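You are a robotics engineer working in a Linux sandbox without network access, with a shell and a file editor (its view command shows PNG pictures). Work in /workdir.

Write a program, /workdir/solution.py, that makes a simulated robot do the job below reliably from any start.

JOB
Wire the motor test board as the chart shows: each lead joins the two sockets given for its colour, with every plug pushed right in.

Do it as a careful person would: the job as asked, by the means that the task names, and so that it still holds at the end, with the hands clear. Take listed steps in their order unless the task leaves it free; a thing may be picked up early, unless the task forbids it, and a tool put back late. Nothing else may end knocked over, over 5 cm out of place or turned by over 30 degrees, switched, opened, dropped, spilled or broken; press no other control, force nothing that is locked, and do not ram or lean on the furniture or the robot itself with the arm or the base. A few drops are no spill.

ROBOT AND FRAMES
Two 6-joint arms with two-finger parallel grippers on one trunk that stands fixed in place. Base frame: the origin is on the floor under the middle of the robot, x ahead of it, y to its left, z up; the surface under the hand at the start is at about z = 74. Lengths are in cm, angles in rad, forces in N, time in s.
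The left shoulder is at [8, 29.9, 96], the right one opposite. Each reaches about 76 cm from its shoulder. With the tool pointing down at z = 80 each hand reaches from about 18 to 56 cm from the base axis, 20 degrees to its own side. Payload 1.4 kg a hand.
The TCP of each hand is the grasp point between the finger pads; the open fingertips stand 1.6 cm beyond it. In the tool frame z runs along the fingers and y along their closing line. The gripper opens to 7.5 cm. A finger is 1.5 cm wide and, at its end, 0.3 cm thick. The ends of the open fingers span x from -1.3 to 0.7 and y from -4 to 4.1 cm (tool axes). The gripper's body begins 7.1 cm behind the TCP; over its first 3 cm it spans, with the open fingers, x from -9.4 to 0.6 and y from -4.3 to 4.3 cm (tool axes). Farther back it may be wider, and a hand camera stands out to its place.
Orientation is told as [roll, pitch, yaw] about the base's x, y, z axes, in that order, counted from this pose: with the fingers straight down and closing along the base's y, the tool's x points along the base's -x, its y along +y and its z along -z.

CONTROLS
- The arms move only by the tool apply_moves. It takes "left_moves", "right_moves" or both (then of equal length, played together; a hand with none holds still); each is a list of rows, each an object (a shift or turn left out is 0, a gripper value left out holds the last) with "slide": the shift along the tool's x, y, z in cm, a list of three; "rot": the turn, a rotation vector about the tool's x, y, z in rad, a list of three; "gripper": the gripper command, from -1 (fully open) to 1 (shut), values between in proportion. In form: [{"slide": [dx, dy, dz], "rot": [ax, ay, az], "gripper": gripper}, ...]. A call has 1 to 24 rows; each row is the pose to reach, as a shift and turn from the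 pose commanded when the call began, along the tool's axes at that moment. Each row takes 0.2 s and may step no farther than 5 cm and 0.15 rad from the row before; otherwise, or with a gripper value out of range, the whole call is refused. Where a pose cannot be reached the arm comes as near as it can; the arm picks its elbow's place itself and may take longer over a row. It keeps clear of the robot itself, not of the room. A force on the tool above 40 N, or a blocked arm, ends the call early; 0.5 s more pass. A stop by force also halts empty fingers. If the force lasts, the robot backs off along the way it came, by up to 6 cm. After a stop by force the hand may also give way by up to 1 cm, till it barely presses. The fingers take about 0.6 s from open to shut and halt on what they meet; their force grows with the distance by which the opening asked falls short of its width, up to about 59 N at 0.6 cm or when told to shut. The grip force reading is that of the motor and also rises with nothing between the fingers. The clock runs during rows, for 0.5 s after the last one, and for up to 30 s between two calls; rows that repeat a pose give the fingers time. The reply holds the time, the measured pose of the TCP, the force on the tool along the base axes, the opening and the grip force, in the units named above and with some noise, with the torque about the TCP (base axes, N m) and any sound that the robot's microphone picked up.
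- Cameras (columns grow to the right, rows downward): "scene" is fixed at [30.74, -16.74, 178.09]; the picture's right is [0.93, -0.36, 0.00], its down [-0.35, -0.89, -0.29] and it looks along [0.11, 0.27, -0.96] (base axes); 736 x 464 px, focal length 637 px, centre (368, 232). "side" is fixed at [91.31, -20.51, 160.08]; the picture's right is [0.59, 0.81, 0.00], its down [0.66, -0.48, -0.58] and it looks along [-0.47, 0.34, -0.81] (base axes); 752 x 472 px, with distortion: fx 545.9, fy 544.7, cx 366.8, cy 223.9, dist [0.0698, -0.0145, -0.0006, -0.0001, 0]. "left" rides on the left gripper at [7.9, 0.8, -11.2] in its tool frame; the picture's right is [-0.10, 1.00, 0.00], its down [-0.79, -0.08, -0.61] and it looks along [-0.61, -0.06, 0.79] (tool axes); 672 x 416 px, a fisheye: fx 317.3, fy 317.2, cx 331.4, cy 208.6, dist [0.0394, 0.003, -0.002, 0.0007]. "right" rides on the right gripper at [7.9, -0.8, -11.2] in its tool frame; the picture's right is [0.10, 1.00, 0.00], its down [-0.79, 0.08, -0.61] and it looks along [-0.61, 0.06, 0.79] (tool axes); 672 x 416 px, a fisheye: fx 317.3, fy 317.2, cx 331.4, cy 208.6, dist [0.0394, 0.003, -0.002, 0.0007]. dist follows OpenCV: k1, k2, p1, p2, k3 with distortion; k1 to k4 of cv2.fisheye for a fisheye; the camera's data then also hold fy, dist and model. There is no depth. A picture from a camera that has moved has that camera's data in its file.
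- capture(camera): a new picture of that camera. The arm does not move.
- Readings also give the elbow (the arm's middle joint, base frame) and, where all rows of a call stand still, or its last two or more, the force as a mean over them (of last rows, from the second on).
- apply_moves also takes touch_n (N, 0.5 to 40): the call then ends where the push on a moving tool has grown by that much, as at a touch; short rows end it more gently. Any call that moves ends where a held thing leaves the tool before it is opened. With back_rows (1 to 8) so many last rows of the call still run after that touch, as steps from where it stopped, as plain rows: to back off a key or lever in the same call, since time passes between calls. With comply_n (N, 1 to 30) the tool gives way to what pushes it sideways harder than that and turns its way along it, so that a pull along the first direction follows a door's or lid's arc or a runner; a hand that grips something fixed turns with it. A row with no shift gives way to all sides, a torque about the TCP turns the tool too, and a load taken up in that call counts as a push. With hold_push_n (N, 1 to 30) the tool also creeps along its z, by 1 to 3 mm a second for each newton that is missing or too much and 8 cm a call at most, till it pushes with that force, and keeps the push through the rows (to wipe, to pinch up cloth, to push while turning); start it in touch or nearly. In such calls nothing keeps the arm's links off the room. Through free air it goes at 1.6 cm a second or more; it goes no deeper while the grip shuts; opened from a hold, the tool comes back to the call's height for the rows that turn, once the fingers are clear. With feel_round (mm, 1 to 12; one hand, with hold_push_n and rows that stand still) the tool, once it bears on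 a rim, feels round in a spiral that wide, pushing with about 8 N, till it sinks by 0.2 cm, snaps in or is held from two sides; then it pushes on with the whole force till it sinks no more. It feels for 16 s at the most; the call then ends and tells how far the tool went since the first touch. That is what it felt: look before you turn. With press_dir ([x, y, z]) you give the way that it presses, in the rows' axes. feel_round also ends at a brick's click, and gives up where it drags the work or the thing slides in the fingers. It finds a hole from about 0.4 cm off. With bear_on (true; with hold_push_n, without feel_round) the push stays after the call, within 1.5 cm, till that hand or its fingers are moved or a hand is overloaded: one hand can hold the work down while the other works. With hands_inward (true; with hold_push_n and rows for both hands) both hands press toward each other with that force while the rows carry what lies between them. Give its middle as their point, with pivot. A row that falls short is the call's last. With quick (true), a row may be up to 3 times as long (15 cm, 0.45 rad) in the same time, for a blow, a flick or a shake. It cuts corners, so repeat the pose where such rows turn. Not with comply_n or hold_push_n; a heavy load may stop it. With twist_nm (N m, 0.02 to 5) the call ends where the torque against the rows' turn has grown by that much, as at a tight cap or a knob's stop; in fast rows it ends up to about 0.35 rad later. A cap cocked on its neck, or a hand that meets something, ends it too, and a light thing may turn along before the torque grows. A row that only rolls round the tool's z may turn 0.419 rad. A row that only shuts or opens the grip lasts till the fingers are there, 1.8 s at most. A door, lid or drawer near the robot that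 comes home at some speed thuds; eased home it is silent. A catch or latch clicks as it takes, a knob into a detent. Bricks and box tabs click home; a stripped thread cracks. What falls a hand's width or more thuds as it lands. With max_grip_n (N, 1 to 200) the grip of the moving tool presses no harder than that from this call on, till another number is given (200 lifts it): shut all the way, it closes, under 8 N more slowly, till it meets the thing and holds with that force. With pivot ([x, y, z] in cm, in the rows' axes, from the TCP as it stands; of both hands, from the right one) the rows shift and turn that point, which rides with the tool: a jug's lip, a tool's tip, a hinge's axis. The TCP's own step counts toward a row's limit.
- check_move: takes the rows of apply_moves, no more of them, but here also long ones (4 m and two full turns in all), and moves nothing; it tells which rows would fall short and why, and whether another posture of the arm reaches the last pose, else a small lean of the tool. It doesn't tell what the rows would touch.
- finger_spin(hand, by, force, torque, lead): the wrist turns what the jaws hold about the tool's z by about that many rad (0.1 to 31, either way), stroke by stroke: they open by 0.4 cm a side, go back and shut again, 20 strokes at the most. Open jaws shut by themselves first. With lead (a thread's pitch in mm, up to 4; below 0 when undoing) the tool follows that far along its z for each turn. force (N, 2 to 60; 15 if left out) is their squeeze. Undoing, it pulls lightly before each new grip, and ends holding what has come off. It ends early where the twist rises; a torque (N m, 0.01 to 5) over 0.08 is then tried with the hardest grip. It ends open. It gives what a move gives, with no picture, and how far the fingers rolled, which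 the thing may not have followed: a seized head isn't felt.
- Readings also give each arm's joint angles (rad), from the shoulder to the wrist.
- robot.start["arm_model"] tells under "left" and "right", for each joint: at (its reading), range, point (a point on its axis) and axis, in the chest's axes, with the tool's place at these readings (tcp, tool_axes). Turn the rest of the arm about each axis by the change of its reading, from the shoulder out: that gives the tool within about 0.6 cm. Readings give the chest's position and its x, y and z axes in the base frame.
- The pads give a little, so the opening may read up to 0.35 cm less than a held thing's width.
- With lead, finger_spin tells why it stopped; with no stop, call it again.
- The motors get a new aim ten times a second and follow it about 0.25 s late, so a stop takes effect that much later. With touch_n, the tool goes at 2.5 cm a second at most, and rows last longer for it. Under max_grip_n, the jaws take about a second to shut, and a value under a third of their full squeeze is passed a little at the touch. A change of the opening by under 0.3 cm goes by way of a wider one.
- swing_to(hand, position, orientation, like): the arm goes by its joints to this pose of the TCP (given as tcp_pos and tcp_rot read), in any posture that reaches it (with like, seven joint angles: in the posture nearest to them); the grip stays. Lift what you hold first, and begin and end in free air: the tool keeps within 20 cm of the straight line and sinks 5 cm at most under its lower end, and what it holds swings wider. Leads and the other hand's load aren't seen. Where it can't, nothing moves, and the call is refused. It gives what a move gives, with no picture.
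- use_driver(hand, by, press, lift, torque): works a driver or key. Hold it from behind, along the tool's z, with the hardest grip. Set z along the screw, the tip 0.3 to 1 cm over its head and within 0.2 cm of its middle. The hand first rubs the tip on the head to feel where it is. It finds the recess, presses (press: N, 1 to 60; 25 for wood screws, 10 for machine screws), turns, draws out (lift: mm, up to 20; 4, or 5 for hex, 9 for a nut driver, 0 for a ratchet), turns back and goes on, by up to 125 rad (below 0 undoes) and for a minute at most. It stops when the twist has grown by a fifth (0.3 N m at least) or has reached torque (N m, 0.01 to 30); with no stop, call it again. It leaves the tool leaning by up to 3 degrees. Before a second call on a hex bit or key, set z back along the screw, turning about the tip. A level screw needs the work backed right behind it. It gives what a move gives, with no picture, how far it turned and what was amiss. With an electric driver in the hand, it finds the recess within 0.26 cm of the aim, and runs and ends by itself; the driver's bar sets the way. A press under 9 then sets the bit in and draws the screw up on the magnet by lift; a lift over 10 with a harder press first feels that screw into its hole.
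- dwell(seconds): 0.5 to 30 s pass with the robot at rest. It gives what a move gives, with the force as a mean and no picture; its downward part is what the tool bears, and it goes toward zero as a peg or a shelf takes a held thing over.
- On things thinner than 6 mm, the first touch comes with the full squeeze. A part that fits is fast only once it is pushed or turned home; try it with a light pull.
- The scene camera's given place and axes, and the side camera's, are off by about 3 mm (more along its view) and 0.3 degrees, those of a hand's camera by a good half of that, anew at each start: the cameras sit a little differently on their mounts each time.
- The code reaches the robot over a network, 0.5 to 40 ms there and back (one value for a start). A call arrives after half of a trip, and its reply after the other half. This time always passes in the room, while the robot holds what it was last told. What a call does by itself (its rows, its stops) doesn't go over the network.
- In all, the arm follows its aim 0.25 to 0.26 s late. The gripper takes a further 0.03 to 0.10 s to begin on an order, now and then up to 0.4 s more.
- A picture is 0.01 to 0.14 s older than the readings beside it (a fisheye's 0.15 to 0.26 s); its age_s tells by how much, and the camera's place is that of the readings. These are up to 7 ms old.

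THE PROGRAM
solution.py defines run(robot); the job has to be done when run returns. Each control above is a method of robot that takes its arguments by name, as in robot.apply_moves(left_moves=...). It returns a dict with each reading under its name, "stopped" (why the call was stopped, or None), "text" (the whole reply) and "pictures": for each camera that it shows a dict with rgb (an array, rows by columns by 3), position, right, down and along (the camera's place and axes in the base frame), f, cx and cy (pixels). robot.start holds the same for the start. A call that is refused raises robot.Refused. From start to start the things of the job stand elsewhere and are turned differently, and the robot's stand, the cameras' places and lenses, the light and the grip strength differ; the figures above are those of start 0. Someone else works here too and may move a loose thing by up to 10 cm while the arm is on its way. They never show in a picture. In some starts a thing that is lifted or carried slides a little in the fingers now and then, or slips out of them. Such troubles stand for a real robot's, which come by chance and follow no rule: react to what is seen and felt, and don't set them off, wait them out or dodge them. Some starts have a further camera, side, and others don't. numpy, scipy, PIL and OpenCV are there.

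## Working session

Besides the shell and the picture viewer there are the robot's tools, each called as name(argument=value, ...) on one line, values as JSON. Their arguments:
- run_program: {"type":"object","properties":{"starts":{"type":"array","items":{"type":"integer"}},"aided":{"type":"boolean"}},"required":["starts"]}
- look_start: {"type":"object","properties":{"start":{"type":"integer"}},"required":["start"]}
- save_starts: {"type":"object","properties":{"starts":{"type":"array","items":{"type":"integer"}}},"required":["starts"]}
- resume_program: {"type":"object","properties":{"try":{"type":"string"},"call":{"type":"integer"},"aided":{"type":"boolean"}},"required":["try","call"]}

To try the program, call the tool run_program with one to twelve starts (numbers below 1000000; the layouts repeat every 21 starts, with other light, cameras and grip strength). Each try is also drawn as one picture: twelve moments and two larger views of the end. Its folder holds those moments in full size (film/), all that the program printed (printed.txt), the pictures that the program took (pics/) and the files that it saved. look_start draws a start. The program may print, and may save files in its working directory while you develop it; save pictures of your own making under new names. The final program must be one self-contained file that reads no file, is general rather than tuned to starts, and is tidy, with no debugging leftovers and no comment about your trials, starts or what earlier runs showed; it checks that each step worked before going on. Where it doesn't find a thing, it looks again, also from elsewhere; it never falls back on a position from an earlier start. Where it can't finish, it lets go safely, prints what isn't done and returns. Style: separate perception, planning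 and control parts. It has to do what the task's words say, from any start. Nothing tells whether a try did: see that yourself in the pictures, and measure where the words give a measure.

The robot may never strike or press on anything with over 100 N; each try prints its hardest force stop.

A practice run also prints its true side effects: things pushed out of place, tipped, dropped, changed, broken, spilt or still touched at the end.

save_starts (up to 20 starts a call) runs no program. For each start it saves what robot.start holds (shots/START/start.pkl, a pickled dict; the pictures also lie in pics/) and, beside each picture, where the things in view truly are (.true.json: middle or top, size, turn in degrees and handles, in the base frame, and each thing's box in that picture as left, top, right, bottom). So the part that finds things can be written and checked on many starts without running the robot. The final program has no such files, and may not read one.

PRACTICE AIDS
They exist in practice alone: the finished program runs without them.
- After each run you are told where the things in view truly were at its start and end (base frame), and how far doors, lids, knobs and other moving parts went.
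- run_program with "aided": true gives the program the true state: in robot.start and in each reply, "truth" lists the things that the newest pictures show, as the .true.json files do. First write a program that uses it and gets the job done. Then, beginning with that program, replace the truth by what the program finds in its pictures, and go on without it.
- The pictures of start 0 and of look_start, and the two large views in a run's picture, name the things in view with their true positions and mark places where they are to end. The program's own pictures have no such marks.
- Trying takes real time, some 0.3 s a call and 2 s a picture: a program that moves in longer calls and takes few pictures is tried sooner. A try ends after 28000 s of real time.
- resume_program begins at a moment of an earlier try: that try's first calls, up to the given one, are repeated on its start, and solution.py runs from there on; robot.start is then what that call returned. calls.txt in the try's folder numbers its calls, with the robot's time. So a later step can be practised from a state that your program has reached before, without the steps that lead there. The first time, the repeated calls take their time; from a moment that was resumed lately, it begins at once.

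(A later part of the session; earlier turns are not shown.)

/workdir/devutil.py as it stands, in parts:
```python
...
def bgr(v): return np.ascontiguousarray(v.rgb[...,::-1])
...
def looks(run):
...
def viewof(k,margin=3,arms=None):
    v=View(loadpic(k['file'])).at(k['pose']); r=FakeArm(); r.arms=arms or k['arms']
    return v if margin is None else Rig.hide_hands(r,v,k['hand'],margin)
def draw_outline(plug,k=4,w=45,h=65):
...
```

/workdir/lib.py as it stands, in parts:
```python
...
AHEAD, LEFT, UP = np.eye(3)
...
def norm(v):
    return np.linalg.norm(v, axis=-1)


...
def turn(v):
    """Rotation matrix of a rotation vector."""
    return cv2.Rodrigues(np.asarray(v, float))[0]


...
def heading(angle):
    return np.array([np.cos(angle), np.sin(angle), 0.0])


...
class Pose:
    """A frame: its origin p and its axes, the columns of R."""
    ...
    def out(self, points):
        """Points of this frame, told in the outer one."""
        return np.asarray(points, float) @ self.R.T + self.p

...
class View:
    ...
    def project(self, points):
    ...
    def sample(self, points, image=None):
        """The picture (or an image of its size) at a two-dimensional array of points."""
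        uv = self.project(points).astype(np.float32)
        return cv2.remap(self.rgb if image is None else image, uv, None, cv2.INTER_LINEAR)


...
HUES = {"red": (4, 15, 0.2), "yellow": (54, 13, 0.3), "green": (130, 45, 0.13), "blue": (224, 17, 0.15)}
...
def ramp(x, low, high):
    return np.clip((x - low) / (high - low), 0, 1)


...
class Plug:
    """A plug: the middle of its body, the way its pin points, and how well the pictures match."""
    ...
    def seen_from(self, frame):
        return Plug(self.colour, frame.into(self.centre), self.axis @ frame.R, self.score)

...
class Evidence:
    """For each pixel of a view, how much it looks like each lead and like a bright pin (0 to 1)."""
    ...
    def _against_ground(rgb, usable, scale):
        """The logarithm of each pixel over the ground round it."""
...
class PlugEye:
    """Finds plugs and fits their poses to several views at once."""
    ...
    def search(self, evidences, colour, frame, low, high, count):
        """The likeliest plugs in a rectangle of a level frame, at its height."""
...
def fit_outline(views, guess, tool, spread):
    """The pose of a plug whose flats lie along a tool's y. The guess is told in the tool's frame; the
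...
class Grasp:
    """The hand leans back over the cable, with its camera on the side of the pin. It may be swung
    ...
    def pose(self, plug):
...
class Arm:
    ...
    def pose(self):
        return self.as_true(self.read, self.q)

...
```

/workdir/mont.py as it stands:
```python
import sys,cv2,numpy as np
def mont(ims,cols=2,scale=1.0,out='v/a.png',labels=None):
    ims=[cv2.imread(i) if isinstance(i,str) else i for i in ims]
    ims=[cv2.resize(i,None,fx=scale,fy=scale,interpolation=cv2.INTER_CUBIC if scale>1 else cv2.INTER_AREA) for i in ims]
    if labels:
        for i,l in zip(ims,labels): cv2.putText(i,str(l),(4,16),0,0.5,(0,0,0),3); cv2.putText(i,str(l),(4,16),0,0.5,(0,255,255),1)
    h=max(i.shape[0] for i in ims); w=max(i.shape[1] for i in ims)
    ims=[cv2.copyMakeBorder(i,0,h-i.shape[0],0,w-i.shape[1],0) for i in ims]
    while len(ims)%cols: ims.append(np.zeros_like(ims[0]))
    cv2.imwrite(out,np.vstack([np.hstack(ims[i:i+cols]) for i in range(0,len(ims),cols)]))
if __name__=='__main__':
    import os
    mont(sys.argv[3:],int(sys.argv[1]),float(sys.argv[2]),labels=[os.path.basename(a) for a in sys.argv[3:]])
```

```bash
cd /workdir; cat > /tmp/b2.py <<'E'
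import sys; sys.path.insert(0,'/workdir')
from devutil import *
ims=[]
for s in (3,9,10,13,19,37):
    L,K=looks(f'018_start{s}')
    for n in list(K)[2:]:
        c=bgr(viewof(K[n]))[70:260,250:420]; ims.append(cv2.resize((255*(c/255)**.7).astype(np.uint8),None,fx=1.9,fy=1.9,interpolation=cv2.INTER_CUBIC))
mont(ims,4,1)
E
python3 /tmp/b2.py; cat runs/018*/notes.txt | grep -v end
```

```text
[0 t0 r2] board board=[54.37 11.18 78.  ] support=[31, 34]
[5 t6 r10] look right n=24 d=[ 0.12 -0.41 -0.21] a=[ 0.27  0.75 -3.68]
[7 t11 r15] look left n=11 d=[ 0.4  -0.2  -0.23] a=[0.11 0.38 0.19]
[9 t16 r21] look right NOFIX
[0 t0 r1] board board=[44.26 -3.38 78.  ] support=[21, 34]
[4 t5 r6] look left n=23 d=[-0.53 -0.75  0.22] a=[-3.38 -1.67  1.24]
[5 t5 r8] look right n=23 d=[-0.47  0.37 -0.05] a=[ 1.25 -0.59  0.44]
[7 t10 r13] look left n=21 d=[-1.03 -0.14 -0.65] a=[-0.36 -0.37  0.38]
[0 t0 r1] board board=[49.49  1.11 78.  ] support=[0, 28]
[7 t9 r13] look left n=14 d=[ 0.53  0.28 -0.01] a=[-0.58  0.73  0.83]
[9 t14 r18] look right n=21 d=[-0.58  0.05 -0.59] a=[-0.01 -0.56 -0.19]
[0 t0 r1] board board=[54.02 -3.19 78.  ] support=[34, 35]
[4 t4 r6] look left n=25 d=[-0.52  0.79 -0.  ] a=[ 1.47  1.81 -0.31]
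[5 t4 r8] look right n=21 d=[-0.96  0.23  0.17] a=[-1.39  0.29  5.4 ]
[7 t10 r14] look left n=21 d=[ 0.48  0.5  -0.21] a=[-0.27  0.12  0.41]
[9 t14 r19] look right n=12 d=[ 0.45  0.28 -0.03] a=[ 0.14  0.51 -0.04]
[0 t0 r1] board board=[48.79 11.44 78.  ] support=[11, 35]
[4 t6 r7] look left n=25 d=[-0.77 -0.27  0.14] a=[-0.08 -2.76  2.76]
[5 t6 r9] look right n=24 d=[-0.59 -0.78 -0.37] a=[-1.7   0.72  0.95]
[7 t11 r14] look left n=19 d=[-0.9  -0.58 -0.48] a=[-0.05 -0.74  0.29]
[9 t15 r19] look right n=16 d=[ 0.44 -0.2  -0.13] a=[ 0.38  0.37 -0.37]
[0 t0 r1] board board=[49.12  1.56 78.  ] support=[23, 35]
[4 t5 r6] look left n=22 d=[-0.51 -0.04  0.1 ] a=[-0.87 -0.26  0.35]
[7 t9 r12] look left n=21 d=[-0.04  0.14 -0.47] a=[-0.01  0.31  0.51]
[9 t14 r18] look right n=7 d=[ 0.24  0.36 -0.26] a=[ 0.68 -0.44  0.34]
```

View /workdir/v/a.png

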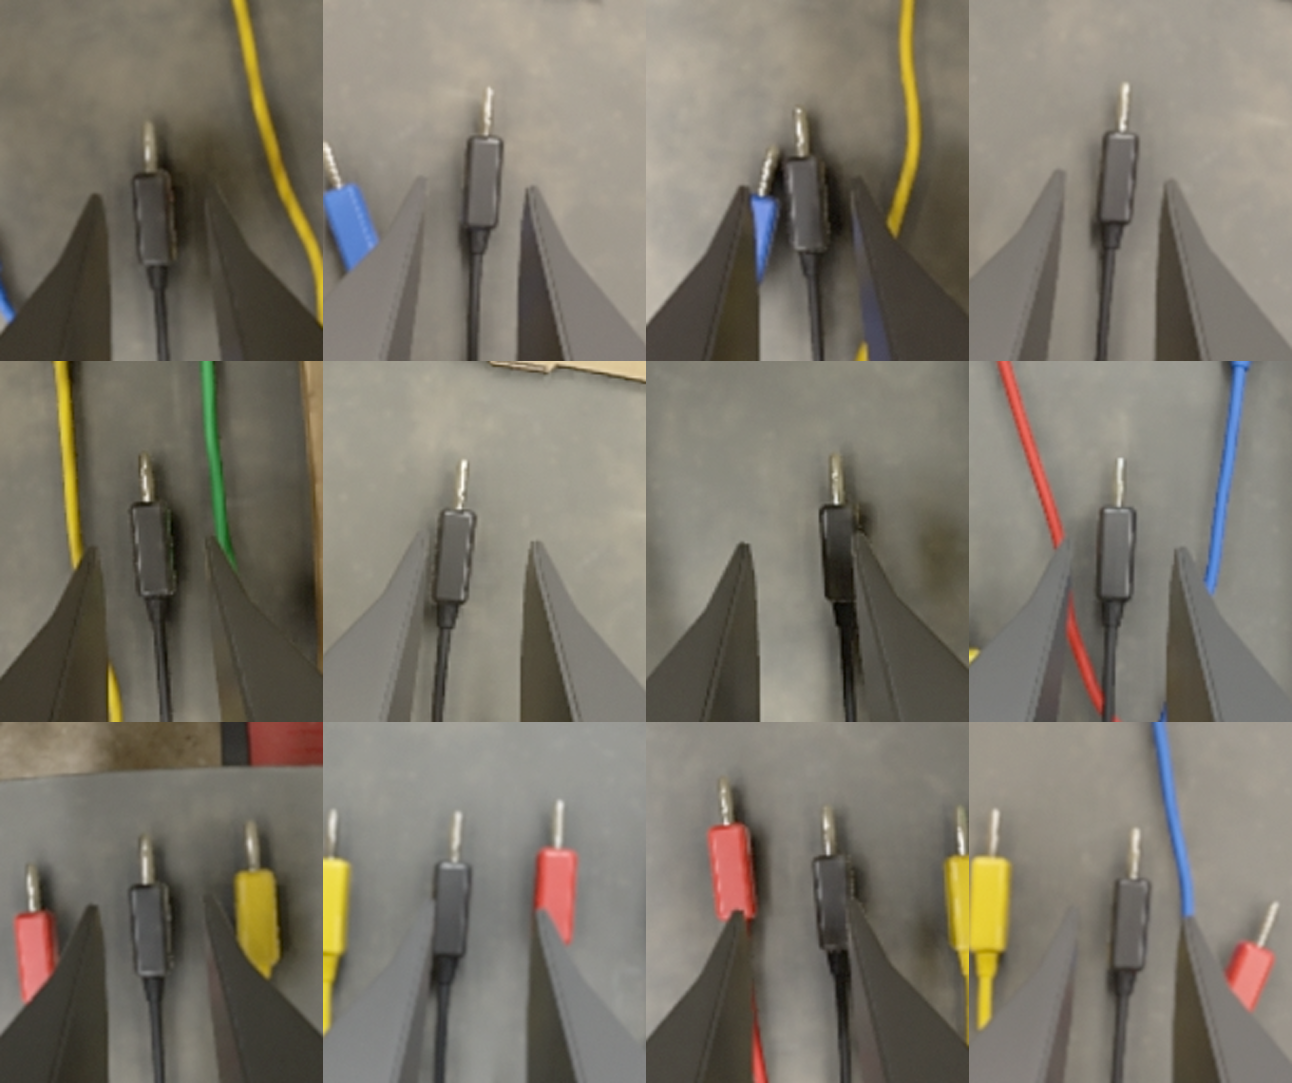

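```bash
cd /workdir; cat > /tmp/b3.py <<'E'
import sys; sys.path.insert(0,'/workdir')
from devutil import *
ims=[]
for r in ('017_start22','017_start24','017_start30','017_start31','017_start32','017_start34','017_start36','018_start37'):
    L,K=looks(r); ks=list(K.values())[:2]; b=ks[0]['board']
    x,y=np.meshgrid(np.arange(-2,-32,-.1),np.arange(30,-36,-.1),indexing='ij'); pts=Pose(np.r_[b.p[:2],74.3],b.R).out(np.dstack([x,y,0*x]))
    vs=[viewof(k) for k in ks]; a=np.where((y>-3)[...,None],vs[0].sample(pts),vs[1].sample(pts))
    ims.append(np.ascontiguousarray(a[...,::-1]))
mont(ims,2,1)
E
python3 /tmp/b3.py
```

```text
(no output)
```

View /workdir/v/a.png

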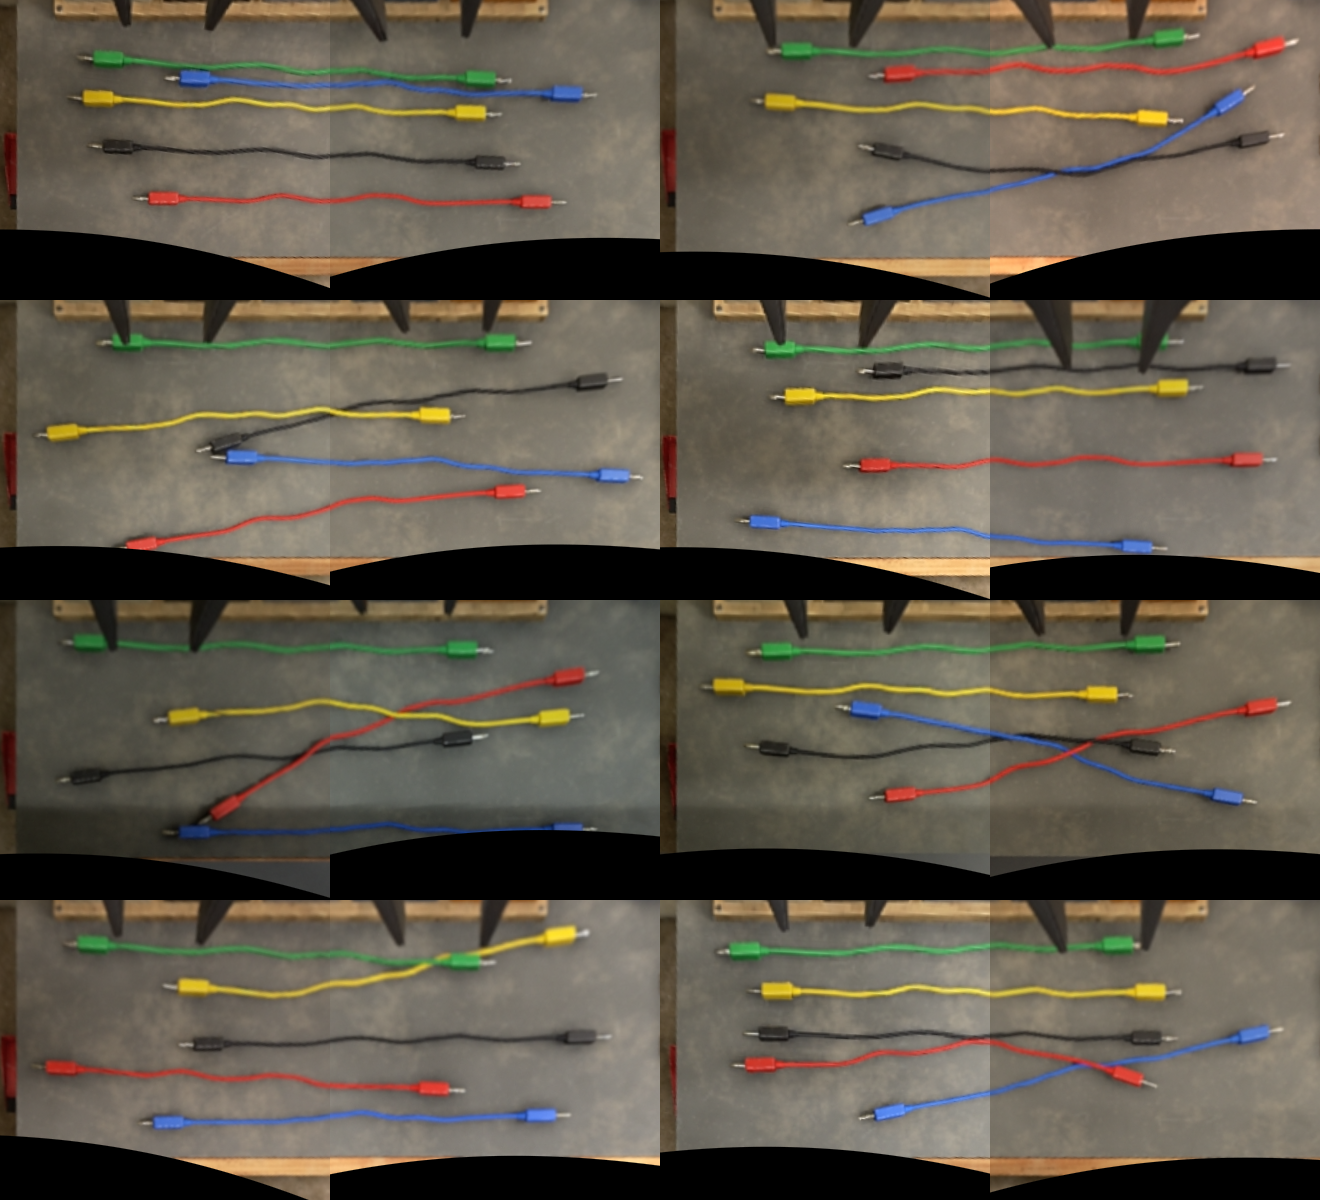

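```bash
cd /workdir; cat > /tmp/b4.py <<'E'
import sys; sys.path.insert(0,'/workdir')
from devutil import *
import lib
P=PlugEye()
def variant(e,dist,kind):
    view=e.view; scale=view.focal[0]/dist; rgb=view.rgb.astype(np.float32)
    if not hasattr(e,'ratio'):
        hue,s,v=cv2.split(cv2.cvtColor(rgb,cv2.COLOR_RGB2HSV)); ch=s*v; col=0
        for c,(m,w,l) in HUES.items(): col=np.maximum(col,np.exp(-(((hue-m+180)%360-180)/w)**4)*ramp(ch/(v+12),l,l+.15))
        e.plain=1-cv2.dilate(col,np.ones((3,3))); e.ratio=e._against_ground(rgb,e.plain*~view.hidden,scale); e.orig=dict(e.maps)
        level=np.log(rgb.mean(2)+8); k=cv2.getStructuringElement(cv2.MORPH_ELLIPSE,(2*int(1.3*scale)+1,)*2)
        lv=cv2.GaussianBlur(level,(0,0),.6); e.level=level
        e.hat=cv2.morphologyEx(lv,cv2.MORPH_CLOSE,k)-level
        k=cv2.getStructuringElement(cv2.MORPH_ELLIPSE,(2*int(.3*scale)+1,)*2); e.top=level-cv2.morphologyEx(level,cv2.MORPH_OPEN,k)
    d=np.maximum(-e.ratio.mean(2),0)*e.plain; near=np.ones((2*int(.35*scale)+1,)*2); e._votes={}; e.maps=dict(e.orig)
    if kind[0]=='n': e.maps['black']=ramp(d/(cv2.dilate(d,near)+.15),.1,.65)
    if kind[0]=='m': e.maps['black']=ramp(d/(cv2.dilate(d,np.ones((2*int(.7*scale)+1,)*2))+.15),.1,.7)
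    if kind[0]=='h': d=np.minimum(d,e.hat*e.plain); e.maps['black']=ramp(d/(cv2.dilate(d,np.ones((2*int(.7*scale)+1,)*2))+.15),.1,.7)
    if kind[1:]=='t': e.maps['pin']=ramp(e.top,.08,.45)*e.plain
runs=sorted(glob.glob('/workdir/runs/01[678]*'))
for r in runs:
    L,K=looks(os.path.basename(r)); ks=list(K.values()); b=ks[0]['board']; off=b.p-np.r_[np.round((b.p[0]-4.5)/5)*5+4.5,np.round((b.p[1]-1.5)/5)*5+1.5,78]
    T=[np.array(t['centre'])+off for t in ks[1]['truth'] if t['name']=='black plug']
    sets=[(ks[:2],40,None)]+([([k],19,k) for k in ks[2:]] if '018' in r else [([K[166]],19,K[166])] if '016' in r else [])
    for kk,dist,k in sets:
        ev=[Evidence(viewof(q),dist) for q in kk]; out=''
        for kind in sys.argv[1:]:
            for e in ev: variant(e,dist,kind)
            if k: c=min(T,key=lambda t:norm(t-k['arms'][k['hand']].pose.p)); f=P.search(ev,'black',Pose(np.r_[c[:2],74.6],np.eye(3)),(-12,-12),(12,12),3)
            else: f=P.search(ev,'black',Pose(np.r_[b.p[:2],74.7],b.R),(-31,-40),(-4,29),5)
            good=[(p,min((p.centre+.4*p.axis-t for t in T),key=norm)) for p in f]
            out+=f'| {kind}: '+' '.join(f'{p.score:.2f}(e{norm(d[:2]):.2f},{d[2]:.1f})' for p,d in good if norm(d)<1.0)+' F%.2f '%max([p.score for p,d in good if norm(d)>2.5]+[0])
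        print(os.path.basename(r),dist,out,flush=True)
E
python3 /tmp/b4.py o n mt ht
```

```text
016_start0 40 | o: 0.61(e0.06,0.0) 0.50(e0.12,0.1) F0.34 | n: 0.47(e0.01,0.0) 0.36(e0.06,0.1) F0.32 | mt: 0.60(e0.08,0.0) 0.41(e0.11,0.1) F0.23 | ht: 0.57(e0.09,0.0) 0.39(e0.11,0.1) F0.24 
016_start0 19 | o:  F0.53 | n:  F0.54 | mt:  F0.50 | ht:  F0.50 
017_start22 40 | o: 0.65(e0.10,0.0) 0.61(e0.13,0.0) 0.55(e0.34,0.3) F0.25 | n: 0.47(e0.06,0.0) 0.44(e0.11,0.0) F0.39 | mt: 0.57(e0.12,0.0) 0.48(e0.13,0.0) F0.37 | ht: 0.57(e0.08,0.0) 0.45(e0.11,0.0) F0.31 
017_start24 40 | o: 0.65(e0.41,0.1) 0.62(e0.09,0.1) F0.46 | n: 0.47(e0.27,0.1) 0.40(e0.06,0.0) F0.37 | mt: 0.54(e0.01,0.0) 0.51(e0.37,0.1) F0.30 | ht: 0.54(e0.03,0.0) 0.49(e0.31,0.1) F0.30 
017_start30 40 | o: 0.68(e0.16,0.0) 0.56(e0.08,0.0) F0.31 | n: 0.45(e0.10,0.0) 0.42(e0.14,0.1) F0.28 | mt: 0.49(e0.15,0.1) 0.39(e0.09,0.0) F0.37 | ht: 0.48(e0.16,0.0) 0.38(e0.08,0.0) F0.37 
017_start31 40 | o: 0.70(e0.14,0.1) 0.63(e0.10,0.0) 0.59(e0.68,0.4) F0.33 | n: 0.57(e0.09,0.1) 0.51(e0.40,0.2) 0.46(e0.09,0.0) F0.25 | mt: 0.50(e0.14,0.0) 0.46(e0.15,0.1) F0.27 | ht: 0.49(e0.13,0.0) 0.44(e0.17,0.1) F0.28 
017_start32 40 | o: 0.75(e0.09,0.0) 0.63(e0.03,0.0) F0.27 | n: 0.64(e0.08,0.0) 0.44(e0.06,0.1) F0.28 | mt: 0.67(e0.09,0.0) 0.54(e0.04,0.1) F0.26 | ht: 0.66(e0.08,0.0) 0.48(e0.04,0.1) F0.28 
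017_start34 40 | o: 0.69(e0.03,0.0) 0.58(e0.12,-0.1) F0.20 | n: 0.50(e0.03,0.1) 0.39(e0.11,-0.1) F0.26 | mt: 0.64(e0.02,0.0) 0.48(e0.64,0.5) 0.42(e0.12,-0.1) F0.18 | ht: 0.64(e0.01,0.0) 0.45(e0.69,0.6) 0.38(e0.10,-0.1) F0.24 
017_start36 40 | o: 0.71(e0.03,0.0) 0.64(e0.23,0.1) 0.60(e0.69,0.5) F0.43 | n: 0.56(e0.07,0.0) 0.43(e0.16,0.1) F0.42 | mt: 0.65(e0.08,0.0) 0.49(e0.21,0.1) F0.35 | ht: 0.63(e0.08,0.1) 0.44(e0.21,0.1) F0.37 
017_start40 40 | o: 0.69(e0.01,0.0) 0.62(e0.26,0.1) 0.61(e0.25,0.6) F0.33 | n: 0.52(e0.26,0.1) 0.39(e0.05,0.0) F0.43 | mt: 0.56(e0.23,0.0) 0.49(e0.01,0.0) F0.22 | ht: 0.54(e0.23,0.1) 0.47(e0.02,0.0) F0.29 
018_start10 40 | o: 0.73(e0.08,0.0) 0.64(e0.08,0.0) F0.33 | n: 0.54(e0.07,0.0) 0.51(e0.40,0.3) 0.47(e0.19,0.1) F0.26 | mt: 0.50(e0.23,0.1) 0.48(e0.09,0.0) F0.23 | ht: 0.49(e0.23,0.1) 0.47(e0.09,0.0) F0.23 
018_start10 19 | o:  F0.43 | n:  F0.42 | mt:  F0.40 | ht:  F0.29 
018_start10 19 | o: 0.72(e0.36,0.1) F0.49 | n: 0.44(e0.42,0.1) F0.47 | mt: 0.38(e0.39,0.1) F0.36 | ht: 0.32(e0.39,0.1) F0.37 
018_start13 40 | o: 0.69(e0.15,0.0) 0.61(e0.06,-0.1) 0.44(e0.76,0.5) F0.23 | n: 0.52(e0.10,0.1) 0.40(e0.06,-0.0) F0.27 | mt: 0.57(e0.10,0.0) 0.41(e0.08,-0.1) F0.25 | ht: 0.57(e0.11,0.0) 0.39(e0.10,-0.0) F0.23 
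018_start13 19 | o: 0.35(e0.48,0.1) F0.28 | n: 0.32(e0.08,0.1) F0.36 | mt: 0.36(e0.06,0.1) F0.35 | ht: 0.38(e0.12,0.1) F0.34 
018_start13 19 | o:  F0.20 | n:  F0.19 | mt:  F0.15 | ht:  F0.15 
018_start19 40 | o: 0.66(e0.12,0.0) 0.62(e0.09,0.0) 0.48(e0.49,0.3) F0.43 | n: 0.50(e0.06,0.0) 0.46(e0.06,0.0) F0.24 | mt: 0.61(e0.09,0.0) 0.52(e0.09,0.0) F0.24 | ht: 0.59(e0.10,0.0) 0.49(e0.08,0.0) F0.26 
018_start19 19 | o:  F0.74 | n:  F0.53 | mt:  F0.51 | ht:  F0.46 
018_start19 19 | o: 0.76(e0.12,0.1) F0.26 | n: 0.55(e0.14,0.1) F0.27 | mt: 0.52(e0.14,0.1) F0.29 | ht: 0.47(e0.14,0.1) F0.18 
018_start3 40 | o: 0.62(e0.10,0.0) 0.62(e0.28,0.0) 0.60(e0.50,0.3) F0.44 | n: 0.46(e0.06,0.0) 0.45(e0.22,0.1) F0.40 | mt: 0.58(e0.04,0.0) 0.45(e0.28,0.1) F0.34 | ht: 0.55(e0.05,0.0) 0.43(e0.27,0.1) F0.29 
018_start3 19 | o: 0.25(e0.02,0.1) F0.41 | n:  F0.31 | mt:  F0.26 | ht:  F0.24 
018_start3 19 | o: 0.59(e0.08,0.2) F0.39 | n: 0.38(e0.26,0.2) F0.41 | mt: 0.40(e0.25,0.1) F0.29 | ht: 0.34(e0.24,0.1) F0.29 
018_start37 40 | o: 0.71(e0.01,0.0) 0.70(e0.10,0.1) 0.44(e0.72,0.5) F0.34 | n: 0.57(e0.09,0.1) 0.52(e0.03,0.0) F0.34 | mt: 0.60(e0.12,0.1) 0.53(e0.04,0.0) F0.29 | ht: 0.60(e0.12,0.1) 0.51(e0.05,0.0) F0.30 
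018_start37 19 | o: 0.44(e0.91,0.1) F0.38 | n: 0.34(e0.12,0.2) F0.50 | mt: 0.27(e0.16,0.1) F0.44 | ht: 0.23(e0.16,0.1) F0.44 
018_start37 19 | o: 0.63(e0.12,0.2) F0.17 | n: 0.40(e0.14,0.1) F0.31 | mt: 0.41(e0.12,0.1) F0.24 | ht: 0.36(e0.11,0.1) F0.24 
018_start9 40 | o: 0.67(e0.20,0.0) 0.57(e0.04,0.0) 0.54(e0.74,0.2) F0.37 | n: 0.47(e0.17,0.1) 0.43(e0.12,0.0) F0.31 | mt: 0.49(e0.21,0.1) 0.41(e0.07,0.0) F0.28 | ht: 0.48(e0.21,0.0) 0.41(e0.06,0.0) F0.31 
018_start9 19 | o:  F0.30 | n:  F0.37 | mt:  F0.31 | ht:  F0.32 
018_start9 19 | o: 0.60(e0.38,0.1) F0.61 | n:  F0.55 | mt:  F0.52 | ht:  F0.54 
```

```bash
cd /workdir; cat > /tmp/b5.py <<'E'
import sys; sys.path.insert(0,'/workdir')
from devutil import *
P=PlugEye(); ims=[]
for s,i in ((19,2),(9,3),(10,2),(13,3)):
    L,K=looks(f'018_start{s}'); k=list(K.values())[i]; v=viewof(k); e=Evidence(v,19)
    c=k['arms'][k['hand']].pose.p; f=P.search([e],'black',Pose(np.r_[c[:2],74.6],np.eye(3)),(-12,-12),(12,12),3)
    im=bgr(v).copy(); m=np.dstack([e.maps['pin']*255,e.maps['black']*255,e.maps['black']*255]).astype(np.uint8); m[v.hidden]//=3
    for p in f:
        a,b=v.project([p.tail,p.tip]).astype(int); cv2.arrowedLine(im,a,b,(255,0,255),1); cv2.putText(im,'%.2f'%p.score,b,0,.5,(255,255,0))
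    ims+=[im[:330],m[:330]]
mont(ims,2,1)
E
python3 /tmp/b5.py
```

```text
(no output)
```

View /workdir/v/a.png

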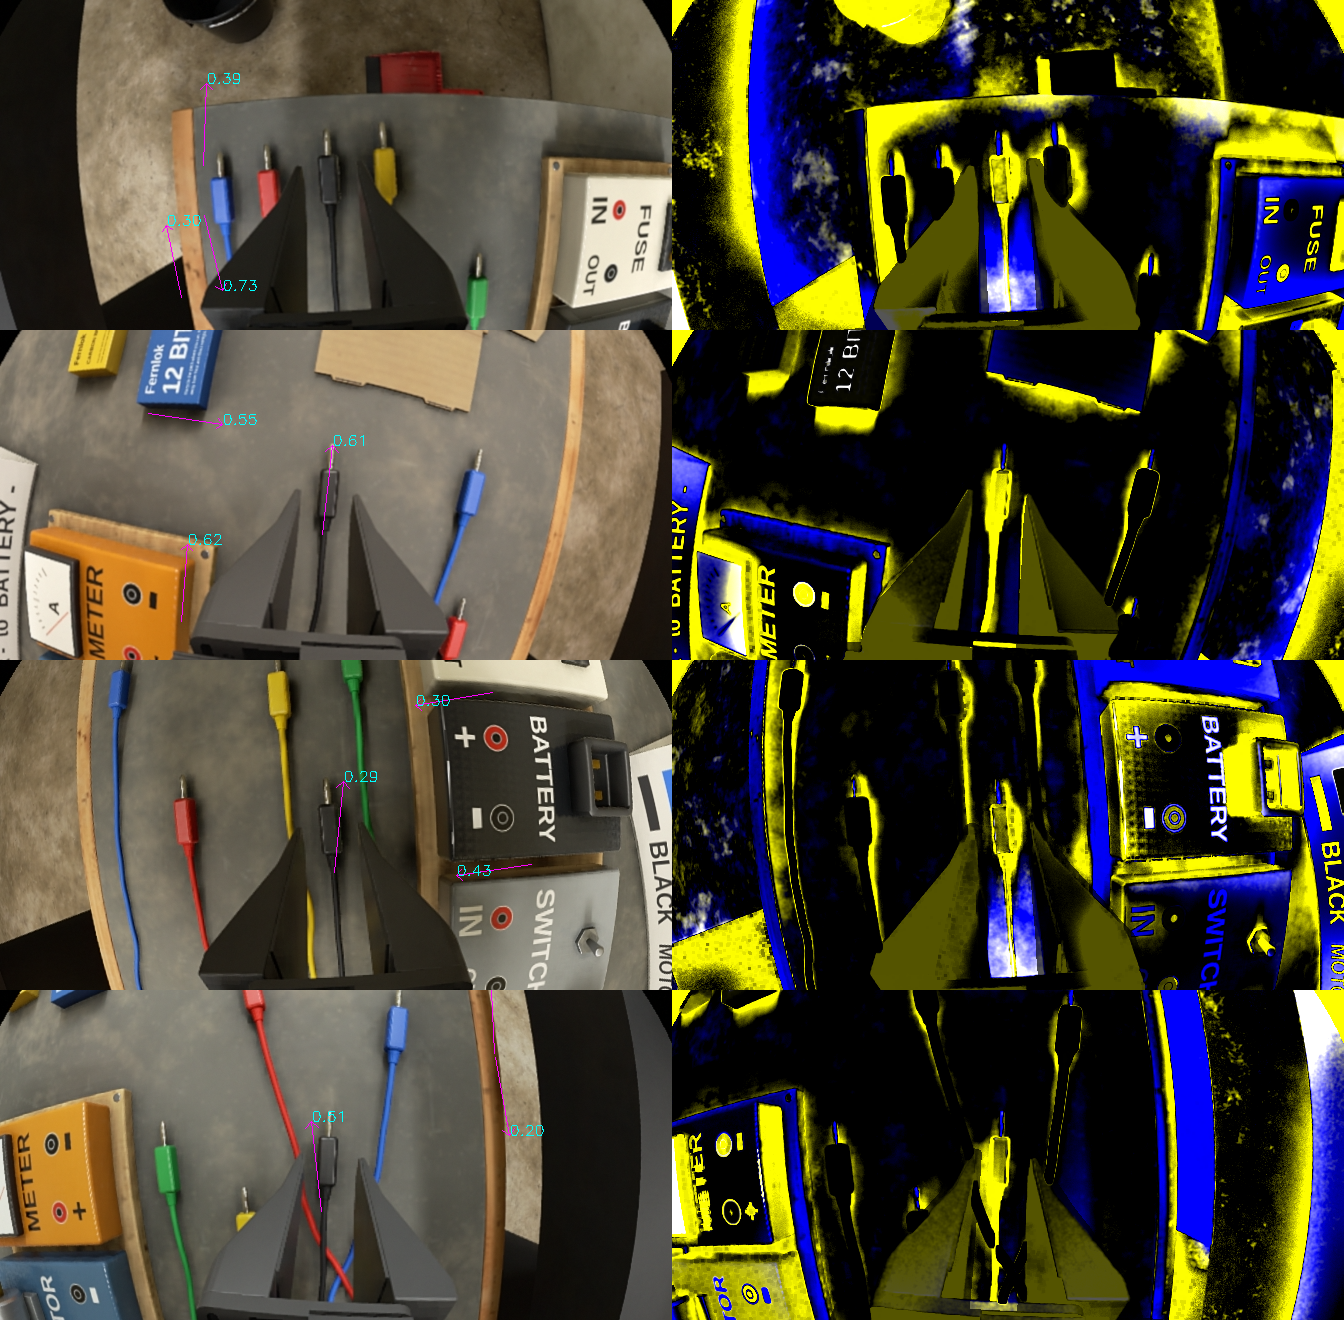

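```bash
cd /workdir; cat > /tmp/b6.py <<'E'
import sys; sys.path.insert(0,'/workdir')
from devutil import *
P=PlugEye(); ims=[]; rng=np.random.default_rng(1)
for r in ['016']+[f'018_start{s}' for s in (3,9,10,13,19,37)]:
    L,K=looks(r); ks=list(K.values()); b=ks[0]['board']; off=b.p-np.r_[np.round((b.p[0]-4.5)/5)*5+4.5,np.round((b.p[1]-1.5)/5)*5+1.5,78]
    T=[np.array(t['centre'])+off for t in ks[1]['truth'] if t['name']=='black plug']
    f=P.search([Evidence(viewof(q),40) for q in ks[:2]],'black',Pose(np.r_[b.p[:2],74.7],b.R),(-31,-40),(-4,29),3)
    for k in ks[2:] if r!='016' else [K[166]]:
        v=viewof(k,1); g=min(f,key=lambda p:norm(p.centre-k['arms'][k['hand']].pose.p)-p.score); e=Evidence(v,19)
        v.hidden|=cv2.dilate((np.max([e.maps[c] for c in HUES],axis=0)>.5).astype(np.uint8),np.ones((3,3)))>0
        out=''
        for d in (0,.7,.7,3,4):
            gg=Plug('black',g.centre+d*heading(rng.uniform(0,7)),turn(UP*rng.normal()*.08*(d>0))@g.axis); tool=Grasp().pose(gg); t=time.time()
            p=fit_outline([v],gg.seen_from(tool),tool,(.5,.5,.1,.04,.08)); err=min((p.centre+.4*p.axis-t for t in T),key=norm)
            out+=f'| {p.score:.2f} {err.round(2)} '
            if d==0: ims+=draw_outline(p,3,35,50)
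        print(r,k['hand'],k['fixed'],out,'%.1fs'%(time.time()-t),flush=True)
mont(ims,7,.9)
E
python3 /tmp/b6.py
```

```text
016 left True | 0.50 [-0.04  0.04  0.05] | 0.51 [-0.03 -0.01  0.05] | 0.51 [-0.02 -0.01  0.06] | 1.05 [0.31 0.09 0.11] | 0.43 [-3.45 -3.47  0.05]  0.1s
018_start3 left True | 0.53 [0.06 0.06 0.06] | 0.50 [0.06 0.06 0.05] | 0.50 [0.05 0.07 0.04] | 0.21 [1.21 1.5  0.03] | 0.21 [ 0.41  1.91 -0.  ]  0.1s
018_start3 right True | 0.45 [-0.04  0.    0.28] | 0.55 [ 0.   -0.    0.26] | 0.43 [-0.03  0.    0.3 ] | 0.17 [-1.2  -0.62  0.29] | 1.34 [-0.42  4.45  0.21]  0.1s
018_start9 left True | 0.54 [ 0.02 -0.    0.05] | 0.51 [0.05 0.01 0.02] | 0.66 [0.05 0.01 0.03] | 0.67 [-0.69 -1.47  0.06] | 0.21 [3.14 2.98 0.03]  0.1s
018_start9 right True | 0.45 [0.22 0.36 0.26] | 0.44 [0.21 0.36 0.27] | 0.47 [0.21 0.37 0.24] | 0.37 [ 0.29 -0.41  0.12] | 0.17 [ 1.2  -1.92  0.32]  0.1s
018_start10 left True | 0.53 [0.02 0.   0.06] | 0.46 [0.01 0.   0.04] | 0.47 [ 0.01 -0.06  0.04] | 0.59 [ 0.32 -0.91 -0.05] | 0.20 [-2.04 -0.12  0.03]  0.1s
018_start10 right False | 0.49 [ 0.36 -0.15  0.02] | 0.50 [ 0.36 -0.08  0.03] | 0.49 [ 0.36 -0.15  0.05] | 0.14 [-0.27 -2.89  0.06] | 0.05 [4.12 1.34 0.04]  0.1s
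018_start13 left True | 0.55 [ 0.05 -0.    0.63] | 0.39 [ 0.05 -0.02  0.63] | 0.60 [ 0.05 -0.    0.64] | 0.14 [ 4.72 -0.22  0.62] | 0.19 [ 5.25 -1.22  0.56]  0.1s
018_start13 right True | 0.49 [ 0.02 -0.21 -0.07] | 0.48 [ 0.02 -0.19 -0.08] | 0.53 [ 0.02 -0.21 -0.08] | 0.42 [ 0.8   2.74 -0.07] | 1.87 [-0.14  2.86 -0.  ]  0.1s
018_start19 left True | 0.52 [-0.07 -0.01  0.05] | 0.52 [-0.07  0.01  0.06] | 0.58 [-0.07 -0.    0.04] | 0.38 [ 0.32 -3.09  0.02] | 0.37 [ 0.85 -3.42  0.02]  0.1s
018_start19 right True | 0.47 [-0.02 -0.23  0.  ] | 0.44 [-0.   -0.14  0.  ] | 0.44 [ 0.   -0.21  0.03] | 0.59 [0.24 4.32 0.02] | 0.31 [-0.52  4.24  0.03]  0.1s
018_start37 left True | 0.55 [-0.09 -0.06  0.05] | 0.64 [-0.09 -0.05  0.09] | 0.57 [-0.09 -0.11  0.05] | 0.66 [-2.77  0.97  0.05] | 0.60 [-2.77  1.    0.08]  0.1s
018_start37 right True | 0.42 [ 0.11 -0.05  0.55] | 0.56 [ 0.11 -0.03  0.6 ] | 0.56 [ 0.11 -0.05  0.6 ] | 0.27 [1.01 3.5  0.52] | 1.62 [-0.32  3.96  0.64]  0.1s
```

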